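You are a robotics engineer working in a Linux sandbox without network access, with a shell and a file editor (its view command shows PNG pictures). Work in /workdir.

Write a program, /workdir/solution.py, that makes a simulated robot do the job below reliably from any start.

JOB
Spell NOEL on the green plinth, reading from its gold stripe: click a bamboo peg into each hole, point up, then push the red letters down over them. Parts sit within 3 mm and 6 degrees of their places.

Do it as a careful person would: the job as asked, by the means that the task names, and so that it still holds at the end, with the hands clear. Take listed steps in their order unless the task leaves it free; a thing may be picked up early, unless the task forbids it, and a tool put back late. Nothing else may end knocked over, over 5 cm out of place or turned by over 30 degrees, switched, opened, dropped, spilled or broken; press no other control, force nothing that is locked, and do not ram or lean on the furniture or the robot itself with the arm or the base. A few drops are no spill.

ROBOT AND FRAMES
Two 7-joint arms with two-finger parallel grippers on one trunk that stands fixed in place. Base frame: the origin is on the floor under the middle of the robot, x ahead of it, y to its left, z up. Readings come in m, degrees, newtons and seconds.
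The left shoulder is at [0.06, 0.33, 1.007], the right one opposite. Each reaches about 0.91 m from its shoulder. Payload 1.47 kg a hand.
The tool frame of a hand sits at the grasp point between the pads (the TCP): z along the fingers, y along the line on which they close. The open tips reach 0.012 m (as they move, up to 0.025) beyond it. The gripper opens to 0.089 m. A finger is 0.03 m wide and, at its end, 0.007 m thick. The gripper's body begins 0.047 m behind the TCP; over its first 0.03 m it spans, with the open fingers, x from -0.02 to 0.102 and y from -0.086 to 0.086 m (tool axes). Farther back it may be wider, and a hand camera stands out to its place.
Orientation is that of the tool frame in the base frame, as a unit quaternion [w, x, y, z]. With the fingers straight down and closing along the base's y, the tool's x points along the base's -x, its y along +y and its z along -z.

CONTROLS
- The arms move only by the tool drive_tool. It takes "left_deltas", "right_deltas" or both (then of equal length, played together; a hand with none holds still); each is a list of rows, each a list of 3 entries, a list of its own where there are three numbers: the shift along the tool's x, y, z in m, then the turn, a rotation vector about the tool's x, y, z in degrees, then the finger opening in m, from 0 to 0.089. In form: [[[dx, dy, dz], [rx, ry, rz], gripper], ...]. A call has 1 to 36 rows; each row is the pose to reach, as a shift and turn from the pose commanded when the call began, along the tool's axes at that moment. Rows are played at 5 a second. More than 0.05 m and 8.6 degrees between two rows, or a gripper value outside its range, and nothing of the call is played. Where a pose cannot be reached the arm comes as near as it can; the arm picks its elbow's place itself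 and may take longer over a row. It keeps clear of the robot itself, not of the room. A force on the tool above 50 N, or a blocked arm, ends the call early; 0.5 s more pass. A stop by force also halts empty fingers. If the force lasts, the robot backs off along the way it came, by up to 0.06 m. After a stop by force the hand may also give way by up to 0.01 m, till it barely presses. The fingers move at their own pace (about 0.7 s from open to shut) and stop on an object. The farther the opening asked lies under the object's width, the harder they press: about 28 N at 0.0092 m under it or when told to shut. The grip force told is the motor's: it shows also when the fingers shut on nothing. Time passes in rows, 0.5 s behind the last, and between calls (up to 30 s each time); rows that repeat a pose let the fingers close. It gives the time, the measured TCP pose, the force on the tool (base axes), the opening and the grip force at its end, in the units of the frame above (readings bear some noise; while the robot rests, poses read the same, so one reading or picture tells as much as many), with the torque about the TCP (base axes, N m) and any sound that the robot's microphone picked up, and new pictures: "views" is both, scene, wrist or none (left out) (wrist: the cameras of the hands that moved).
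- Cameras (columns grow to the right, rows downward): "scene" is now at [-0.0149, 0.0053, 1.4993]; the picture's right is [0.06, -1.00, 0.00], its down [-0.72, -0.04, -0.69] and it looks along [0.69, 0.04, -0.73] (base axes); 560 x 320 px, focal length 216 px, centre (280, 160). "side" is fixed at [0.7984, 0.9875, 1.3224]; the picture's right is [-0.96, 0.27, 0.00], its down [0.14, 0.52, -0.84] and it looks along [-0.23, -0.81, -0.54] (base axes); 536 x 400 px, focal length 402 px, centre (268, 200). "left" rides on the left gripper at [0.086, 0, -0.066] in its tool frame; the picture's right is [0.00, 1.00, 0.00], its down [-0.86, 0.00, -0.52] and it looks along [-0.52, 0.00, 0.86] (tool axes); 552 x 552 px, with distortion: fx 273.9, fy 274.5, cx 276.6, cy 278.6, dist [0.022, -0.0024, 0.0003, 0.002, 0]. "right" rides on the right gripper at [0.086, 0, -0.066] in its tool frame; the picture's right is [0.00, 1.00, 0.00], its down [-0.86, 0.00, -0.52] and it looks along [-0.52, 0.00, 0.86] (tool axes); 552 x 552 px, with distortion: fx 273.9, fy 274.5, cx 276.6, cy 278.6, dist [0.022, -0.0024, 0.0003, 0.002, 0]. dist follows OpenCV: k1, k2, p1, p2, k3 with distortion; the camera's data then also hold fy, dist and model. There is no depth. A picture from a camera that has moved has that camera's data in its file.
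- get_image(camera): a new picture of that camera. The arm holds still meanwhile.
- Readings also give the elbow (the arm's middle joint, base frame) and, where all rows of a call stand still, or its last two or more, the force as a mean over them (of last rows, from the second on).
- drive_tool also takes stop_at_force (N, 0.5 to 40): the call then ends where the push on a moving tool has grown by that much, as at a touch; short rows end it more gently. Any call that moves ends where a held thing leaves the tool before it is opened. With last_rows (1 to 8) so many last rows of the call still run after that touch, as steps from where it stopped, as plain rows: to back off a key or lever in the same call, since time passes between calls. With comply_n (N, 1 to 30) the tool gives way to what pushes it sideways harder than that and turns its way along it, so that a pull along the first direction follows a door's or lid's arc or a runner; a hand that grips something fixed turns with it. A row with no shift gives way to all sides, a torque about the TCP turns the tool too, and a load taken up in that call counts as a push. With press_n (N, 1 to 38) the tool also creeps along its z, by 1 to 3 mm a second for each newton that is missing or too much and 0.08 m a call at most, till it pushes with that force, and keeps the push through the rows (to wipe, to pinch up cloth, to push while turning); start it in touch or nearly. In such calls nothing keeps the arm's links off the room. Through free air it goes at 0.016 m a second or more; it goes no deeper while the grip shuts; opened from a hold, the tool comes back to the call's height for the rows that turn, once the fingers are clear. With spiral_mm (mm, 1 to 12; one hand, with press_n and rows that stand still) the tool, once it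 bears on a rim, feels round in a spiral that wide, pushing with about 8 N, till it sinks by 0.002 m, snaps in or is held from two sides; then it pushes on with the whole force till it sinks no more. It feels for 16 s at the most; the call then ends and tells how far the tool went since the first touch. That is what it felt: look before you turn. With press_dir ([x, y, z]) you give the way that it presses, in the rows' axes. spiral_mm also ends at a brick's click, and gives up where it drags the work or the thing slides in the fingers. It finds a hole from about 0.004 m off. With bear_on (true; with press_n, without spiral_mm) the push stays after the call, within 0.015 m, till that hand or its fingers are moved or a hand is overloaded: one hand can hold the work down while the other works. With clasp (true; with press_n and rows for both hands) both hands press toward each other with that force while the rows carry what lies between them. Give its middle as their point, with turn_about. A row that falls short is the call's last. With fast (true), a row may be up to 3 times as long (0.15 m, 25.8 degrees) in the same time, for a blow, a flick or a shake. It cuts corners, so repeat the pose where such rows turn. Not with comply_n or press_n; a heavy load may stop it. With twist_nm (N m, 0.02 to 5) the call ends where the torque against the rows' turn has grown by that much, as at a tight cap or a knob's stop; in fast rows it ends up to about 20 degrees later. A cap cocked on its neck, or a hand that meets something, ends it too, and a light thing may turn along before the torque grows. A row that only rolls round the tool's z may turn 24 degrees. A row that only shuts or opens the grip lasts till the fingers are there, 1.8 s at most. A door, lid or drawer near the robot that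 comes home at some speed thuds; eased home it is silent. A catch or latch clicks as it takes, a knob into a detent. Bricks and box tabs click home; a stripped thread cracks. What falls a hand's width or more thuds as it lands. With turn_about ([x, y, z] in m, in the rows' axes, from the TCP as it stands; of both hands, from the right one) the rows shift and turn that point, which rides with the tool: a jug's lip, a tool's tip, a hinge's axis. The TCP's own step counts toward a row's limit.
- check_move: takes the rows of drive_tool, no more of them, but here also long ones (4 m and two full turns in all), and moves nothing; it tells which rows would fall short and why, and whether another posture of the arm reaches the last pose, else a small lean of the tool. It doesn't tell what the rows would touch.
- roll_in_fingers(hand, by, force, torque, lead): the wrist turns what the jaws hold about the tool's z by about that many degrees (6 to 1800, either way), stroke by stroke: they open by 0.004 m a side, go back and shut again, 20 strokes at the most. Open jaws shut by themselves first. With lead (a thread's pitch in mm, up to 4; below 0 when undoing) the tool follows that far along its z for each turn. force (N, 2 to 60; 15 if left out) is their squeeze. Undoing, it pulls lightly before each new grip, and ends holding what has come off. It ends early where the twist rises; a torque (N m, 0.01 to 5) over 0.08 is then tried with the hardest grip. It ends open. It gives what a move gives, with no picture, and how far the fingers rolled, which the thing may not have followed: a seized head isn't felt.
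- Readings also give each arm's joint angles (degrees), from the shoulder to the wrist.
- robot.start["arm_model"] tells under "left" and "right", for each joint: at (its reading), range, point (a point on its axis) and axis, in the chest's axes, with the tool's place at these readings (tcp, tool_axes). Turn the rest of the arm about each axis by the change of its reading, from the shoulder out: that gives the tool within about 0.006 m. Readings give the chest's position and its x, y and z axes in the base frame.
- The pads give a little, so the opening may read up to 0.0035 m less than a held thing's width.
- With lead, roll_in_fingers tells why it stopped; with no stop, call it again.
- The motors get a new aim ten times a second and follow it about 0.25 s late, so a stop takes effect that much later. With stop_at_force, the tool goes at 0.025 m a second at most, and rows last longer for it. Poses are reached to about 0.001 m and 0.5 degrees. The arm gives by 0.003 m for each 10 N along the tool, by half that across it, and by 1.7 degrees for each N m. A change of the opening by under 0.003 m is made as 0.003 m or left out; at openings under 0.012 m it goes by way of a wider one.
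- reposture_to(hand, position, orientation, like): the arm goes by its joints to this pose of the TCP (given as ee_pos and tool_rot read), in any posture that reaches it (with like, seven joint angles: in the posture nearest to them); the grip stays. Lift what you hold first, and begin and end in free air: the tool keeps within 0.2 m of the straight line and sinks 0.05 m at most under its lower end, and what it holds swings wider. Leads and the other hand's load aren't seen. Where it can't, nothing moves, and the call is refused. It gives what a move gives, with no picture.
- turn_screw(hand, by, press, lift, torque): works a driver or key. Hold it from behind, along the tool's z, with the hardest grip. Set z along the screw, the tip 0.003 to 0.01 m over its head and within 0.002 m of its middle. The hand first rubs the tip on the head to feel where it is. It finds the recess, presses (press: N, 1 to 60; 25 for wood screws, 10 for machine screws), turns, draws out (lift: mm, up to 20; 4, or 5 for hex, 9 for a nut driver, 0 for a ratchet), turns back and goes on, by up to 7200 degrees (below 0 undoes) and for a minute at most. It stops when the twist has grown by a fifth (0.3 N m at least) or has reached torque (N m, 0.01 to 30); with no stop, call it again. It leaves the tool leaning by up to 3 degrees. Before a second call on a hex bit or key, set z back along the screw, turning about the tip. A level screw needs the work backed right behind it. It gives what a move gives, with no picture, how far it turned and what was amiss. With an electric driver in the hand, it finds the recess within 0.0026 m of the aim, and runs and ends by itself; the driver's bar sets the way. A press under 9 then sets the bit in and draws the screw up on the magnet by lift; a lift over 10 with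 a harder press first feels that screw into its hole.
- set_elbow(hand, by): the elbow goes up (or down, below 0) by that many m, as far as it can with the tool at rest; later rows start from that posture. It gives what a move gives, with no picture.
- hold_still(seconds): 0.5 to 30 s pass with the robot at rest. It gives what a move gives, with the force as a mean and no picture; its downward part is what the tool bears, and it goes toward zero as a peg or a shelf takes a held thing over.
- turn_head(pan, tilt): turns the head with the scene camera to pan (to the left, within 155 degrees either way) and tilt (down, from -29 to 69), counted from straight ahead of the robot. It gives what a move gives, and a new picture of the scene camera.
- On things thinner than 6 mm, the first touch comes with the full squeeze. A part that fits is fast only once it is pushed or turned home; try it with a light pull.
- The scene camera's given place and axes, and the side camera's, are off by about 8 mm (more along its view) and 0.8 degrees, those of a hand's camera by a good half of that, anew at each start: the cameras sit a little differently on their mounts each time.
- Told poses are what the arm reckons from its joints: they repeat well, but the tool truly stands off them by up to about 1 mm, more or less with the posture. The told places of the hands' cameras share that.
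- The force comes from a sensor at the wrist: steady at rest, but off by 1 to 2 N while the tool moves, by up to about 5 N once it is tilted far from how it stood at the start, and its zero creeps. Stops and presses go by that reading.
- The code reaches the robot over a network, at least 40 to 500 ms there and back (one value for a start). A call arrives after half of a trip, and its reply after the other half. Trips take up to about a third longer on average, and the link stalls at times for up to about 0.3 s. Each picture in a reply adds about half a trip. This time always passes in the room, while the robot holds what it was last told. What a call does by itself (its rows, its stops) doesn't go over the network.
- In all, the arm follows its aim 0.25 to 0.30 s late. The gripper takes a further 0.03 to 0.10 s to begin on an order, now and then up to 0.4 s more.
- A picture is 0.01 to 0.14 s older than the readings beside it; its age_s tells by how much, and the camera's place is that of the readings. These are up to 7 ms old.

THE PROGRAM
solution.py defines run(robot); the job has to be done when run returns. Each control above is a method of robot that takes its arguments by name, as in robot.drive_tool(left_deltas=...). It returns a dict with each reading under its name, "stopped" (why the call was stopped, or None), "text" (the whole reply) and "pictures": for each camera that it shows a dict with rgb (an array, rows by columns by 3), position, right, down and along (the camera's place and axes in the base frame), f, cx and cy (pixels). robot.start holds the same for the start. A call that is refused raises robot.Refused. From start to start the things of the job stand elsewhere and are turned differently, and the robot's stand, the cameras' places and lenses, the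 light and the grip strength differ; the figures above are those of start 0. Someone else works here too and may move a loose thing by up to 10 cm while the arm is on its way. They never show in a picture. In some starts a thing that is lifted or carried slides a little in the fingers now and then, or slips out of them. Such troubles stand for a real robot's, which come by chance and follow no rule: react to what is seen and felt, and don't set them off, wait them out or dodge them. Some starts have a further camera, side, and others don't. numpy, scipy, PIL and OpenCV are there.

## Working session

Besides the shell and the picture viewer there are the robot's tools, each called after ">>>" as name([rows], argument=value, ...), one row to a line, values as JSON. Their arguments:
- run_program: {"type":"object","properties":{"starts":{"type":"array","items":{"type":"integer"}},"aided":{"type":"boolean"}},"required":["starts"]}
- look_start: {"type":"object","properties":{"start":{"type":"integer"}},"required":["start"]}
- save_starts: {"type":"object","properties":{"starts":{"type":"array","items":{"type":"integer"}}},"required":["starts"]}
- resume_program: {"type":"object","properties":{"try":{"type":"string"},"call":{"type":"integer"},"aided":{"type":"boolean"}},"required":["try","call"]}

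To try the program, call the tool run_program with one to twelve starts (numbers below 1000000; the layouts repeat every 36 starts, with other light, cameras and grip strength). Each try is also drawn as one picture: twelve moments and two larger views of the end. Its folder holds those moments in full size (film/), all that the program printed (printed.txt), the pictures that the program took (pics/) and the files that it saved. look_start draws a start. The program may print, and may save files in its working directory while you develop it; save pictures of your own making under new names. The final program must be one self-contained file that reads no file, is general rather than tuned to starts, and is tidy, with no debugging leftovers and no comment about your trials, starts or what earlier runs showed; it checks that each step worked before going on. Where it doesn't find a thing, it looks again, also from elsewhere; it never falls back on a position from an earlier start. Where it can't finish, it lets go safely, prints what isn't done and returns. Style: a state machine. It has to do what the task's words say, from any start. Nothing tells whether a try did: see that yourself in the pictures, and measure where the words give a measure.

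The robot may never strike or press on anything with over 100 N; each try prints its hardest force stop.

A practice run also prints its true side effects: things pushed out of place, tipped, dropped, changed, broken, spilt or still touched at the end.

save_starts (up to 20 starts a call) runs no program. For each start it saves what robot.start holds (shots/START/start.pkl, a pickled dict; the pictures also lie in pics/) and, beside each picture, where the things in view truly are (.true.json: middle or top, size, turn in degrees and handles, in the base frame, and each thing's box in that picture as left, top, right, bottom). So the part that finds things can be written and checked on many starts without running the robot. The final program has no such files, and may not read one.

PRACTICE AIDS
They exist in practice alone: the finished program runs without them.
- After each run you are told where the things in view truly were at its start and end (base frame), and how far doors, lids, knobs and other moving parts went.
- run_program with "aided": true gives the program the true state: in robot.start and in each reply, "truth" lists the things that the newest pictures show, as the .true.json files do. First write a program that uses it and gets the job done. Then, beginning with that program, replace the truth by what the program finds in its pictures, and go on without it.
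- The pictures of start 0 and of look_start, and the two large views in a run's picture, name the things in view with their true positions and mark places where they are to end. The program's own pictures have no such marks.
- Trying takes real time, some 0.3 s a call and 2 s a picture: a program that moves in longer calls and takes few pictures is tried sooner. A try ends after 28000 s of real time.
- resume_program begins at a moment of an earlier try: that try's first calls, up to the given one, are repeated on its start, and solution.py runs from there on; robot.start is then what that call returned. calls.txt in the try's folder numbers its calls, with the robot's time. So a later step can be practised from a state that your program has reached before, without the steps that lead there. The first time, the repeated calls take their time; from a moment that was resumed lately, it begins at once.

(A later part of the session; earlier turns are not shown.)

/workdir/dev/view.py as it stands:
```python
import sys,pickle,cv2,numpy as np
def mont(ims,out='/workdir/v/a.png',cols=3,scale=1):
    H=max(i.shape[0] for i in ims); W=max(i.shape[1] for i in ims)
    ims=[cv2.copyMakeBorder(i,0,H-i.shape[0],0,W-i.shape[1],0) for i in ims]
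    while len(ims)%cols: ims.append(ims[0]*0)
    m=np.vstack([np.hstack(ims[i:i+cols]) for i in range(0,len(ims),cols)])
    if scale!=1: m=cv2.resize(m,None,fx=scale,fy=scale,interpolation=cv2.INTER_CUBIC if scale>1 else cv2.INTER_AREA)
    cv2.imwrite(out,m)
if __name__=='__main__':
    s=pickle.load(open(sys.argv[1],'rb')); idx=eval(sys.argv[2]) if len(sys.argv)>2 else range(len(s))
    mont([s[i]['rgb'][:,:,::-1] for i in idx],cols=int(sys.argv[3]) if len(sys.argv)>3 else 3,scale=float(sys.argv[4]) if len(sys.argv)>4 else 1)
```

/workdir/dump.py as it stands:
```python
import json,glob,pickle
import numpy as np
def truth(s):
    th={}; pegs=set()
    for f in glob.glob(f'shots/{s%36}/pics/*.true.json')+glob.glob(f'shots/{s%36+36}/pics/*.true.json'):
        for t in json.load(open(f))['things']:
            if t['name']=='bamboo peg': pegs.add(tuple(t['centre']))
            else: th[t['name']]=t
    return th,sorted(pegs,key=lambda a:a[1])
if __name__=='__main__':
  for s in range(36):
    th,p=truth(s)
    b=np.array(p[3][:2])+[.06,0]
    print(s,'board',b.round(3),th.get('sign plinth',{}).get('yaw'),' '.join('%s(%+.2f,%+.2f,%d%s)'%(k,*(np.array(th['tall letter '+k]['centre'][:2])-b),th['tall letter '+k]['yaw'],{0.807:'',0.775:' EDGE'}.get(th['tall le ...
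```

```bash
cd /workdir && python3 dump.py && python3 - <<'E'
import pickle
s=pickle.load(open('shots/0/start.pkl','rb'))
print([k for k in s]); print(s['arm_model']); print({k:[kk for kk in v] for k,v in s['pictures'].items()})
for i in range(40):
    s=pickle.load(open(f'shots/{i}/start.pkl','rb'))
    print(i,list(s['pictures']),s['left_ee_pos'],s['right_ee_pos'],s['head pan, tilt'],s['chest position'],round(s['pictures']['scene']['f']),round(s['pictures']['left']['f']))
E
```

```text
0 board [0.685 0.13 ] -90.0 n(-0.03,-0.15,6) o(-0.10,+0.22,178) e(-0.04,-0.46,-15 EDGE) l(-0.03,+0.44,-164 FLAT)
1 board [0.685 0.03 ] -90.0 n(+0.04,-0.35,9) o(+0.01,+0.23,171) e(-0.08,-0.31,152) l(-0.10,+0.35,149)
2 board [ 0.535 -0.02 ] -90.0 n(-0.05,-0.33,132) o(+0.03,+0.35,79) e(+0.09,-0.23,-139) l(+0.02,+0.26,174)
3 board [0.585 0.03 ] -90.0 n(-0.04,-0.32,-107) o(+0.10,+0.36,-52) e(+0.06,-0.32,-50) l(+0.00,+0.27,-95)
4 board [0.535 0.18 ] -90.0 n(-0.09,-0.17,-166) o(+0.05,+0.22,41) e(+0.03,-0.24,18) l(+0.07,+0.29,9)
5 board [0.685 0.08 ] -90.0 n(-0.08,-0.34,-179) o(+0.09,+0.29,129) e(-0.05,-0.44,155 FLAT) l(+0.01,+0.24,124)
6 board [0.585 0.13 ] -90.0 n(-0.11,-0.06,94) o(-0.04,+0.25,-125) e(-0.02,-0.35,143) l(+0.05,+0.30,132)
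7 board [0.585 0.18 ] -90.0 n(-0.11,-0.02,82) o(+0.10,+0.28,72) e(+0.08,-0.23,-166) l(-0.05,+0.29,-19)
8 board [0.585 0.18 ] -90.0 n(-0.09,-0.23,-139) o(-0.12,+0.30,91) e(+0.08,-0.28,130) l(-0.05,+0.31,75)
9 board [0.635 0.03 ] -90.0 n(-0.09,-0.23,-53) o(+0.10,+0.22,-19) e(+0.02,-0.26,171) l(-0.07,+0.26,171)
10 board [0.585 0.13 ] None n(+0.20,-0.17,92 FLAT) o(+0.18,+0.28,-68 FLAT) e(-0.03,-0.19,60) l(-0.05,+0.29,-88)
11 board [0.635 0.08 ] -90.0 n(+0.11,-0.29,134) o(-0.10,-0.05,89) e(-0.02,-0.30,147) l(+0.09,+0.29,141)
12 board [0.635 0.03 ] -90.0 n(-0.02,-0.22,-74) o(-0.11,+0.11,76) e(+0.11,-0.44,-150 FLAT) l(+0.10,+0.28,95)
13 board [0.585 0.18 ] -90.0 n(+0.10,-0.43,179 FLAT) o(-0.11,+0.12,-74) e(-0.00,-0.45,165 EDGE) l(-0.04,+0.23,-23)
14 board [ 0.535 -0.02 ] -90.0 n(+0.01,-0.22,149) o(-0.08,+0.31,-11) e(-0.01,-0.30,-146) l(+0.03,+0.24,117)
15 board [0.635 0.03 ] -90.0 n(-0.06,-0.28,43) o(-0.08,+0.34,127) e(+0.05,-0.27,-152) l(+0.00,+0.24,39)
16 board [0.585 0.18 ] -90.0 n(-0.03,-0.23,95) o(-0.01,+0.23,-164) e(-0.05,-0.34,-5) l(-0.05,+0.32,-50)
17 board [0.585 0.03 ] -90.0 n(-0.03,-0.34,85) o(-0.09,+0.25,-172) e(+0.11,-0.29,-33) l(-0.06,+0.35,-110)
18 board [0.535 0.18 ] -90.0 n(-0.00,-0.12,86) o(-0.04,+0.18,-63) e(+0.01,-0.36,-20) l(+0.05,+0.36,-15)
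19 board [0.685 0.08 ] -90.0 n(-0.07,-0.24,-117) o(-0.11,+0.12,95) e(+0.05,-0.31,-106) l(+0.07,+0.31,104)
20 board [0.535 0.03 ] -90.0 n(+0.01,-0.22,10) o(-0.05,+0.27,-32) e(-0.07,-0.30,98) l(+0.10,+0.24,152)
21 board [0.735 0.03 ] None n(-0.03,-0.31,-98) o(-0.09,+0.22,56) e(-0.01,-0.13,89) l(-0.02,+0.28,-79)
22 board [0.635 0.13 ] -90.0 n(+0.07,-0.25,-150) o(+0.20,+0.20,84 FLAT) e(-0.03,-0.33,-99) l(-0.10,+0.31,-99)
23 board [ 0.585 -0.02 ] -90.0 n(-0.11,-0.28,-105) o(-0.01,+0.16,78) e(+0.08,-0.26,112) l(+0.09,+0.26,54)
24 board [0.685 0.13 ] None n(+0.10,-0.31,136) o(-0.01,+0.05,76) e(+0.02,-0.28,171) l(-0.02,+0.22,-100)
25 board [0.585 0.13 ] -90.0 n(+0.03,-0.28,4) o(-0.06,+0.45,-94 EDGE) e(+0.06,-0.44,-14 FLAT) l(-0.03,+0.27,88)
26 board [0.635 0.03 ] -90.0 n(-0.03,-0.17,-13) o(+0.20,+0.26,-96 FLAT) e(+0.10,-0.27,-33) l(-0.04,+0.37,50)
27 board [0.635 0.03 ] -90.0 n(-0.05,-0.31,-46) o(-0.01,+0.10,-92) e(+0.07,-0.31,35) l(-0.00,+0.24,127)
28 board [0.585 0.13 ] -90.0 n(-0.04,-0.31,176) o(-0.11,+0.15,-89) e(+0.11,-0.28,5) l(-0.09,+0.31,4)
29 board [0.635 0.18 ] -90.0 n(+0.09,-0.23,41) o(+0.05,+0.24,-33) e(-0.03,-0.27,-163) l(+0.11,+0.32,-130)
30 board [0.685 0.18 ] None n(+0.03,-0.24,150) o(+0.07,+0.37,47) e(-0.03,-0.34,-115) l(+0.08,+0.30,8)
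31 board [0.635 0.08 ] -90.0 n(+0.10,-0.33,-175) o(-0.10,+0.08,-73) e(-0.02,-0.37,-133) l(+0.09,+0.30,105)
32 board [ 0.635 -0.02 ] None n(-0.01,-0.08,95) o(-0.01,+0.46,-1 FLAT) e(+0.10,-0.36,57) l(-0.09,+0.28,155)
33 board [0.585 0.08 ] -90.0 n(-0.02,-0.23,2) o(-0.02,+0.09,-83) e(+0.09,-0.22,-169) l(-0.09,+0.30,-128)
34 board [0.685 0.08 ] -90.0 n(-0.11,-0.15,71) o(-0.10,+0.30,125) e(-0.01,-0.07,105) l(-0.01,+0.29,-162)
35 board [0.585 0.03 ] -90.0 n(-0.05,-0.26,127) o(-0.01,+0.45,-178 FLAT) e(+0.07,-0.31,-12) l(-0.06,+0.30,151)
['stopped', 'text', 'time_s', 'left_ee_pos', 'left_tool_rot', 'left_contact_force', 'left_ft_torque', 'left_grip_width', 'left_grasp_force', 'left_joint angles', 'left_elbow', 'right_ee_pos', 'right_tool_rot', 'right_contact_force', 'right_ft_torque', 'right_grip_width', 'right_grasp_force', 'right_joint angles', 'right_elbow', 'chest position', 'chest axes', 'head pan, tilt', 'pictures', 'arm_model']
{'left': {'at': [55.28, -25.52, -18.48, 118.56, -7.88, 85.89, -140.92], 'range': [[-175.0, 175.0], [-116.0, 118.0], [-175.0, 175.0], [-3.0, 181.0], [-175.0, 175.0], [-95.0, 178.0], [-175.0, 175.0]], 'point': [[0.06, 0.33, 0.0], [0.06, 0.33, 0.0], [-0.0119, 0.4338, 0.2644], [0.0274, 0.4063, 0.2859], [0.3036, 0.1957, 0.3376], [0.3036, 0.1957, 0.3376], [0.3625, 0.1479, 0.2405]], 'axis': [[0.0, 0.0, -1.0], [0.8219, 0.5696, 0.0], [0.2454, -0.3542, -0.9024], [0.6166, 0.7753, -0.1366], [-0.7743, 0.6286, 0.0725], [0.6303, 0.7764, 0.0001], [0.0006, -0.0006, 1.0]], 'slides': [False, False, False, False, False, False, False], 'tcp': [0.3624, 0.148, 0.0907], 'tool_axes': [[-1.0, -0.0001, 0.0006], [-0.0001, 1.0, 0.0006], [-0.0006, 0.0006, -1.0]]}, 'right': {'at': [36.36, -7.07, -7.12, 113.64, -0.92, 73.41, -150.44], 'range': [[-175.0, 175.0], [-116.0, 118.0], [-175.0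, 175.0], [-3.0, 181.0], [-175.0, 175.0], [-95.0, 178.0], [-175.0, 175.0]], 'point': [[0.06, -0.33, 0.0], [0.06, -0.33, 0.0], [0.0309, -0.3514, 0.2908], [0.0764, -0.326, 0.2972], [0.3818, -0.1542, 0.2735], [0.3818, -0.1542, 0.2735], [0.4479, -0.1168, 0.1764]], 'axis': [[0.0, 0.0, 1.0], [-0.5929, 0.8053, 0.0], [-0.0992, -0.073, 0.9924], [-0.4893, 0.872, 0.0153], [0.8335, 0.4727, -0.286], [-0.4933, 0.8698, -0.0001], [-0.0004, -0.0003, -1.0]], 'slides': [False, False, False, False, False, False, False], 'tcp': [0.4478, -0.1168, 0.0266], 'tool_axes': [[-1.0, 0.0, 0.0004], [0.0, 1.0, -0.0003], [-0.0004, -0.0003, -1.0]]}}
{'scene': ['position', 'right', 'down', 'along', 'f', 'cx', 'cy', 'age_s', 'rgb'], 'right': ['position', 'right', 'down', 'along', 'f', 'cx', 'cy', 'fy', 'dist', 'model', 'age_s', 'rgb'], 'left': ['position', 'right', 'down', 'along', 'f', 'cx', 'cy', 'fy', 'dist', 'model', 'age_s', 'rgb'], 'side': ['position', 'right', 'down', 'along', 'f', 'cx', 'cy', 'age_s', 'rgb']}
0 ['scene', 'right', 'left', 'side'] [0.3623, 0.1481, 1.0978] [0.4478, -0.1168, 1.0334] [3.5, 46.5] [-0.0001, -0.0002, 1.007] 216 274
1 ['scene', 'right', 'left', 'side'] [0.3801, 0.0934, 1.0811] [0.5378, -0.3556, 1.0249] [-1.5, 48.8] [-0.0, 0.0001, 1.0069] 195 274
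2 ['scene', 'right', 'left', 'side'] [0.531, 0.093, 1.0072] [0.3971, -0.2383, 1.0431] [-0.6, 51.1] [-0.0001, 0.0001, 1.0069] 223 274
3 ['scene', 'right', 'left', 'side'] [0.4494, 0.1099, 1.0238] [0.3906, -0.2476, 1.0683] [5.9, 50.1] [-0.0, 0.0001, 1.007] 236 274
4 ['scene', 'right', 'left', 'side'] [0.3844, 0.2571, 1.0992] [0.3818, -0.0868, 1.065] [16.3, 50.7] [0.0, -0.0, 1.0069] 191 274
5 ['scene', 'right', 'left', 'side'] [0.4455, 0.1261, 1.0593] [0.403, -0.2278, 1.0825] [-4.2, 45.5] [0.0001, -0.0001, 1.0072] 248 274
6 ['scene', 'right', 'left', 'side'] [0.4018, 0.2301, 1.0397] [0.3809, -0.0911, 1.0982] [8.4, 49.7] [0.0003, -0.0001, 1.0071] 211 274
7 ['scene', 'right', 'left', 'side'] [0.4869, 0.3821, 1.0494] [0.461, -0.0389, 1.013] [17.3, 44.2] [-0.0001, 0.0, 1.007] 217 274
8 ['scene', 'right', 'left', 'side'] [0.3972, 0.2378, 1.0959] [0.4555, -0.0832, 1.0234] [19.8, 51.6] [0.0001, 0.0, 1.007] 259 274
9 ['scene', 'right', 'left', 'side'] [0.3586, 0.1576, 1.0943] [0.5522, -0.2681, 1.0071] [3.1, 48.2] [-0.0001, 0.0, 1.0071] 203 274
10 ['scene', 'right', 'left', 'side'] [0.3131, 0.6406, 1.0209] [0.3743, -0.1159, 1.0849] [16.3, 49.5] [0.0001, -0.0001, 1.007] 255 274
11 ['scene', 'right', 'left', 'side'] [0.4848, 0.2247, 0.9978] [0.4396, -0.1446, 1.0215] [-0.2, 46.8] [-0.0, 0.0, 1.007] 199 274
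12 ['scene', 'right', 'left', 'side'] [0.3791, 0.0977, 1.0664] [0.4257, -0.1815, 1.0267] [3.8, 46.6] [-0.0, -0.0, 1.007] 255 274
13 ['scene', 'right', 'left', 'side'] [0.384, 0.2587, 1.0546] [0.4505, -0.1088, 1.0305] [7.4, 48.6] [-0.0001, 0.0002, 1.0071] 205 274
14 ['scene', 'right', 'left', 'side'] [0.4403, 0.1426, 1.0219] [0.401, -0.2305, 1.0362] [4.0, 52.1] [-0.0, -0.0001, 1.007] 214 274
15 ['scene', 'right', 'left', 'side'] [0.574, 0.2376, 0.9946] [0.348, -0.1795, 1.0999] [1.4, 46.7] [0.0001, -0.0001, 1.007] 198 274
16 ['scene', 'right', 'left', 'side'] [0.3912, 0.247, 1.0828] [0.4445, -0.1297, 1.0412] [15.1, 50.7] [-0.0002, 0.0, 1.007] 213 274
17 ['scene', 'right', 'left', 'side'] [0.378, 0.102, 1.1001] [0.4075, -0.22, 1.0484] [5.8, 49.6] [-0.0001, 0.0001, 1.0069] 251 274
18 ['scene', 'right', 'left', 'side'] [0.397, 0.2376, 1.0444] [0.4462, -0.1223, 1.0019] [16.3, 50.8] [-0.0002, -0.0, 1.0069] 237 274
19 ['scene', 'right', 'left', 'side'] [0.4242, 0.1848, 1.0229] [0.4131, -0.2089, 1.0823] [-4.7, 47.5] [-0.0001, 0.0001, 1.007] 256 274
20 ['scene', 'right', 'left', 'side'] [0.4396, 0.1448, 1.0062] [0.3506, -0.1741, 1.0959] [-1.7, 50.1] [-0.0, 0.0001, 1.0071] 195 274
21 ['scene', 'right', 'left', 'side'] [0.4543, 0.6641, 1.0076] [0.4348, -0.1583, 1.0168] [2.2, 43.8] [0.0, 0.0, 1.0069] 213 274
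22 ['scene', 'right', 'left', 'side'] [0.4028, 0.2284, 1.0668] [0.4402, -0.142, 1.0175] [6.2, 46.6] [0.0, -0.0, 1.0069] 232 274
23 ['scene', 'right', 'left', 'side'] [0.3773, 0.1057, 1.0805] [0.382, -0.2613, 1.0979] [-1.7, 49.8] [-0.0, -0.0001, 1.007] 247 274
24 ['scene', 'right', 'left', 'side'] [0.3995, 0.2329, 1.0701] [0.4376, -0.1504, 0.9965] [2.2, 44.6] [-0.0001, 0.0001, 1.0069] 225 274
25 ['scene', 'right', 'left', 'side'] [0.4181, 0.1988, 1.0461] [0.4861, -0.2079, 1.001] [2.3, 49.6] [0.0, -0.0, 1.0069] 202 274
26 ['scene', 'right', 'left', 'side'] [0.4929, 0.2236, 0.9954] [0.422, -0.1902, 1.014] [4.9, 46.6] [-0.0002, -0.0, 1.0071] 250 274
27 ['scene', 'right', 'left', 'side'] [0.4446, 0.1288, 1.0063] [0.3555, -0.1637, 1.0898] [-2.5, 46.8] [0.0, 0.0, 1.0069] 240 274
28 ['scene', 'right', 'left', 'side'] [0.3636, 0.1478, 1.0842] [0.3725, -0.1223, 1.087] [13.6, 50.1] [0.0002, -0.0, 1.0069] 201 274
29 ['scene', 'right', 'left', 'side'] [0.3967, 0.239, 1.0602] [0.3789, -0.1018, 1.0636] [14.0, 48.0] [-0.0002, -0.0, 1.007] 206 274
30 ['scene', 'right', 'left', 'side'] [0.386, 0.2557, 1.0803] [0.3734, -0.1181, 1.0851] [7.2, 46.0] [-0.0001, -0.0001, 1.007] 213 274
31 ['scene', 'right', 'left', 'side'] [0.4207, 0.1927, 1.0424] [0.4034, -0.2277, 1.0617] [-6.8, 48.0] [-0.0001, -0.0001, 1.007] 264 274
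32 ['scene', 'right', 'left', 'side'] [0.3692, 0.1308, 1.0935] [0.3769, -0.2674, 1.1035] [1.8, 48.7] [0.0, -0.0001, 1.0071] 263 274
33 ['scene', 'right', 'left', 'side'] [0.4351, 0.158, 1.0172] [0.4351, -0.1577, 1.0038] [13.8, 50.4] [-0.0001, 0.0, 1.007] 222 274
34 ['scene', 'right', 'left', 'side'] [0.4546, 0.2422, 1.0521] [0.4312, -0.1687, 1.0509] [7.7, 46.6] [-0.0, 0.0, 1.007] 261 274
35 ['scene', 'right', 'left', 'side'] [0.445, 0.1268, 1.0105] [0.4157, -0.2037, 1.0639] [11.2, 51.1] [-0.0001, -0.0001, 1.0071] 234 274
36 ['scene', 'right', 'left', 'side'] [0.4272, 0.1776, 1.0216] [0.3615, -0.1517, 1.0824] [3.1, 45.8] [0.0001, 0.0, 1.0071] 236 274
37 ['scene', 'right', 'left', 'side'] [0.4384, 0.1485, 1.0139] [0.4041, -0.2256, 1.0958] [6.3, 46.0] [-0.0001, 0.0001, 1.0069] 200 274
38 ['scene', 'right', 'left', 'side'] [0.4417, 0.1375, 1.0021] [0.3824, -0.2611, 1.1052] [1.2, 52.0] [0.0001, 0.0001, 1.0071] 240 274
39 ['scene', 'right', 'left', 'side'] [0.4306, 0.1697, 1.0286] [0.4319, -0.2903, 1.001] [-0.6, 47.7] [0.0001, 0.0, 1.007] 198 274
```

View /workdir/start0/pics/000_side.png

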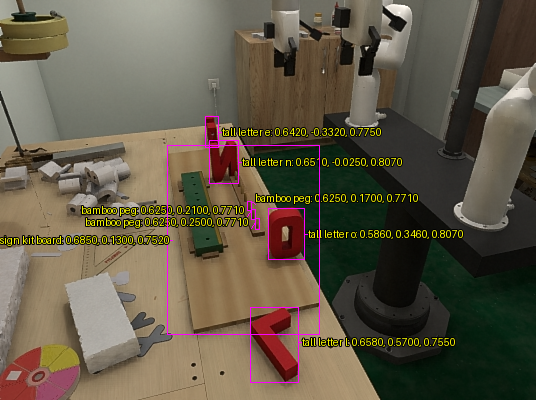

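```bash
cd /workdir && cat dev/e3.py dev/e6.py; python3 dev/view.py runs/007_start2/shots.pkl "range(9)" 3 0.8
```

```text
HY=np.array([148,98,41,-20,-52,-100.5,-141.5])*1e-3
def extra(r):
    L=[l for l in r['text'].split('\n') if not l.split(':')[0] in r and not l.startswith(('left joints','right joints'))]
    print('   >>',L,[k for k in r if not k.startswith(('left','right','chest','head')) and k not in('text','stopped','time_s','pictures','truth')])
def run(robot):
    b=Bot(robot)
    b.go('right',tool([.40,-.45,1.05],20))
    b.go('left',tool([.5,.05,.9]))
    for i,(tilt,off,mode) in enumerate([(0,(0,0),'stop'),(30,(0,0),'stop'),(30,(0,0),'spiral'),(30,(.002,0),'spiral'),(30,(0,.003),'spiral'),(30,(.001,.001),'press')]):
        print('PEG',i,tilt,off,mode)
        t=math.radians(tilt); dep=.025*math.cos(t)+.015*math.sin(t)
        P=np.array([.475,.1-.04*i,.776+dep]); H=np.array([.595+off[0],-.02+HY[i]+off[1],.776+.024+dep])
        b.line('left',tool(P+.04*Z,0,tilt),grip=.024,hold=3); b.snap('left','pre')
        b.line('left',tool(P,0,tilt),step=.01)
        b.line('left',tool(P,0,tilt),grip=0,hold=3); 
        extra(b.line('left',tool(P+.04*Z,0,tilt),step=.01))
        b.line('left',tool(H+.012*Z,0,tilt)); b.snap('left','held')
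        dn=b.cmd['left'][:3,:3].T@-Z
        if mode=='stop':
            for f in (3,6,10,20):
                r=b.line('left',tool(H-.026*Z,0,tilt),step=.002,stop_at_force=f,hold=0); extra(r); print('  depth',H[2]-r['left_ee_pos'][2])
        else:
            b.line('left',tool(H+.002*Z,0,tilt),step=.005)
            k=dict(spiral_mm=4) if mode=='spiral' else {}
            r=b.line('left',b.cmd['left'],hold=15,press_n=20,press_dir=dn.tolist(),**k); extra(r); print('  depth',H[2]-r['left_ee_pos'][2])
        b.snap('left','in')
        extra(b.line('left',b.cmd['left'],grip=.02,hold=3))
        T=b.cmd['left'].copy(); T[2,3]+=.05; b.line('left',T,step=.01)
    b.line('left',tool([.58,0,.87],0,20),grip=.089); p=b.snap('left','end'); print([t for t in p['truth'] if 'peg' in t['name']])
    b.save()
def P(*a): print('#',*a)
def run(robot):
    b=Bot(robot)
    b.line('left',tool([.5,.2,1.0],0,30))
    tr={'n':([.488,-.346],132,.123,'right'),'o':([.561,.326],79,.041,'left'),'e':([.625,-.249],-139,-.041,'right'),'l':([.552,.243],174,-.123,'left')}
    def tru(k,h,tag,g):
        p=b.snap(h,tag+k); L=b.T(h)@inv(g); P(tag,[(t['centre'],t['yaw'],t['tilt']) for t in p['truth'] if t['name']=='tall letter '+k],'expected',L[:3,3].round(4))
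    for k in 'olne':
        c,yaw,ty,h=tr[k]; sg=1 if h=='left' else -1; P('LETTER',k)
        L=pose(c+[.807],rot(Z,yaw))
        g=pose([0,0,0],rot(Z,90))@tool([0,.023 if k=='l' else 0,.055-.028+.0265],0,30) if k in 'enl' else tool([0,0,.045],0,20)
        G=L@g
        if not b.go(h,pose([0,0,.14])@G): P('no go'); continue
        b.line(h,G,grip=.05 if k in'lo' else .089)
        r=b.line(h,G,grip={'e':.060,'n':.062,'o':.018,'l':.020}[k],hold=3); P('grip',r[h+'_grip_width'],r[h+'_grasp_force'])
        g=inv(L)@b.T(h)
        b.line(h,pose([0,0,.14])@G)
        Tg=pose([.594,-.02+ty,.776],rot(Z,90)@rot(X,-10 if k=='o' else 0) if k=='o' else rot(Z,-90))@pose([0,0,.055])@g
        if k=='o': r=b.line(h,pose([0,0,.12])@Tg)
        else:
            r=b.go(h,pose([0,0,.13])@Tg)
            if r is None:
                b.go(h,pose(b.T(h)[:3,3]+[0,0,.05],tool([0,0,0],yaw+90)[:3,:3])); b.go(h,tool([.5,ty*.5,1.05])); r=b.go(h,pose([0,0,.13])@Tg)
        if r is None or r['stopped']: P('carry failed',r and r['stopped']); b.go(h,tool([.40,sg*.45,1.05],-sg*20)); continue
        b.line(h,pose([0,0,.03])@Tg); tru(k,h,'hover',g)
        for d in (16,12,8,4,0,-4,-8):
            r=b.line(h,pose([0,0,d*.001])@Tg,step=.003,hold=0); P('height',d,round((r[h+'_ee_pos'][2]-Tg[2,3])*1e3,1),r[h+'_contact_force'],r[h+'_grip_width'],r[h+'_grasp_force'],r.get('heard',''),r['stopped'] or '')
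            if r[h+'_contact_force'][2]>10 or r['stopped']: break
        tru(k,h,'down',g)
        if k=='n':
            for d in (3,6,10):
                r=b.line(h,pose([0,0,d*.001])@Tg,step=.003,hold=0); P('pull',d,round((r[h+'_ee_pos'][2]-Tg[2,3])*1e3,1),r[h+'_contact_force'])
            tru(k,h,'pulled',g)
        b.line(h,b.T(h),grip=.04 if k in'lo' else .078,hold=2); b.line(h,pose([0,0,.08])@Tg,step=.02); tru(k,h,'after',g)
        b.line(h,pose([-.05,0,.14])@Tg)
        if k in 'l': b.go(h,tool([.40,sg*.35,1.05],-sg*20))
    b.save()
```

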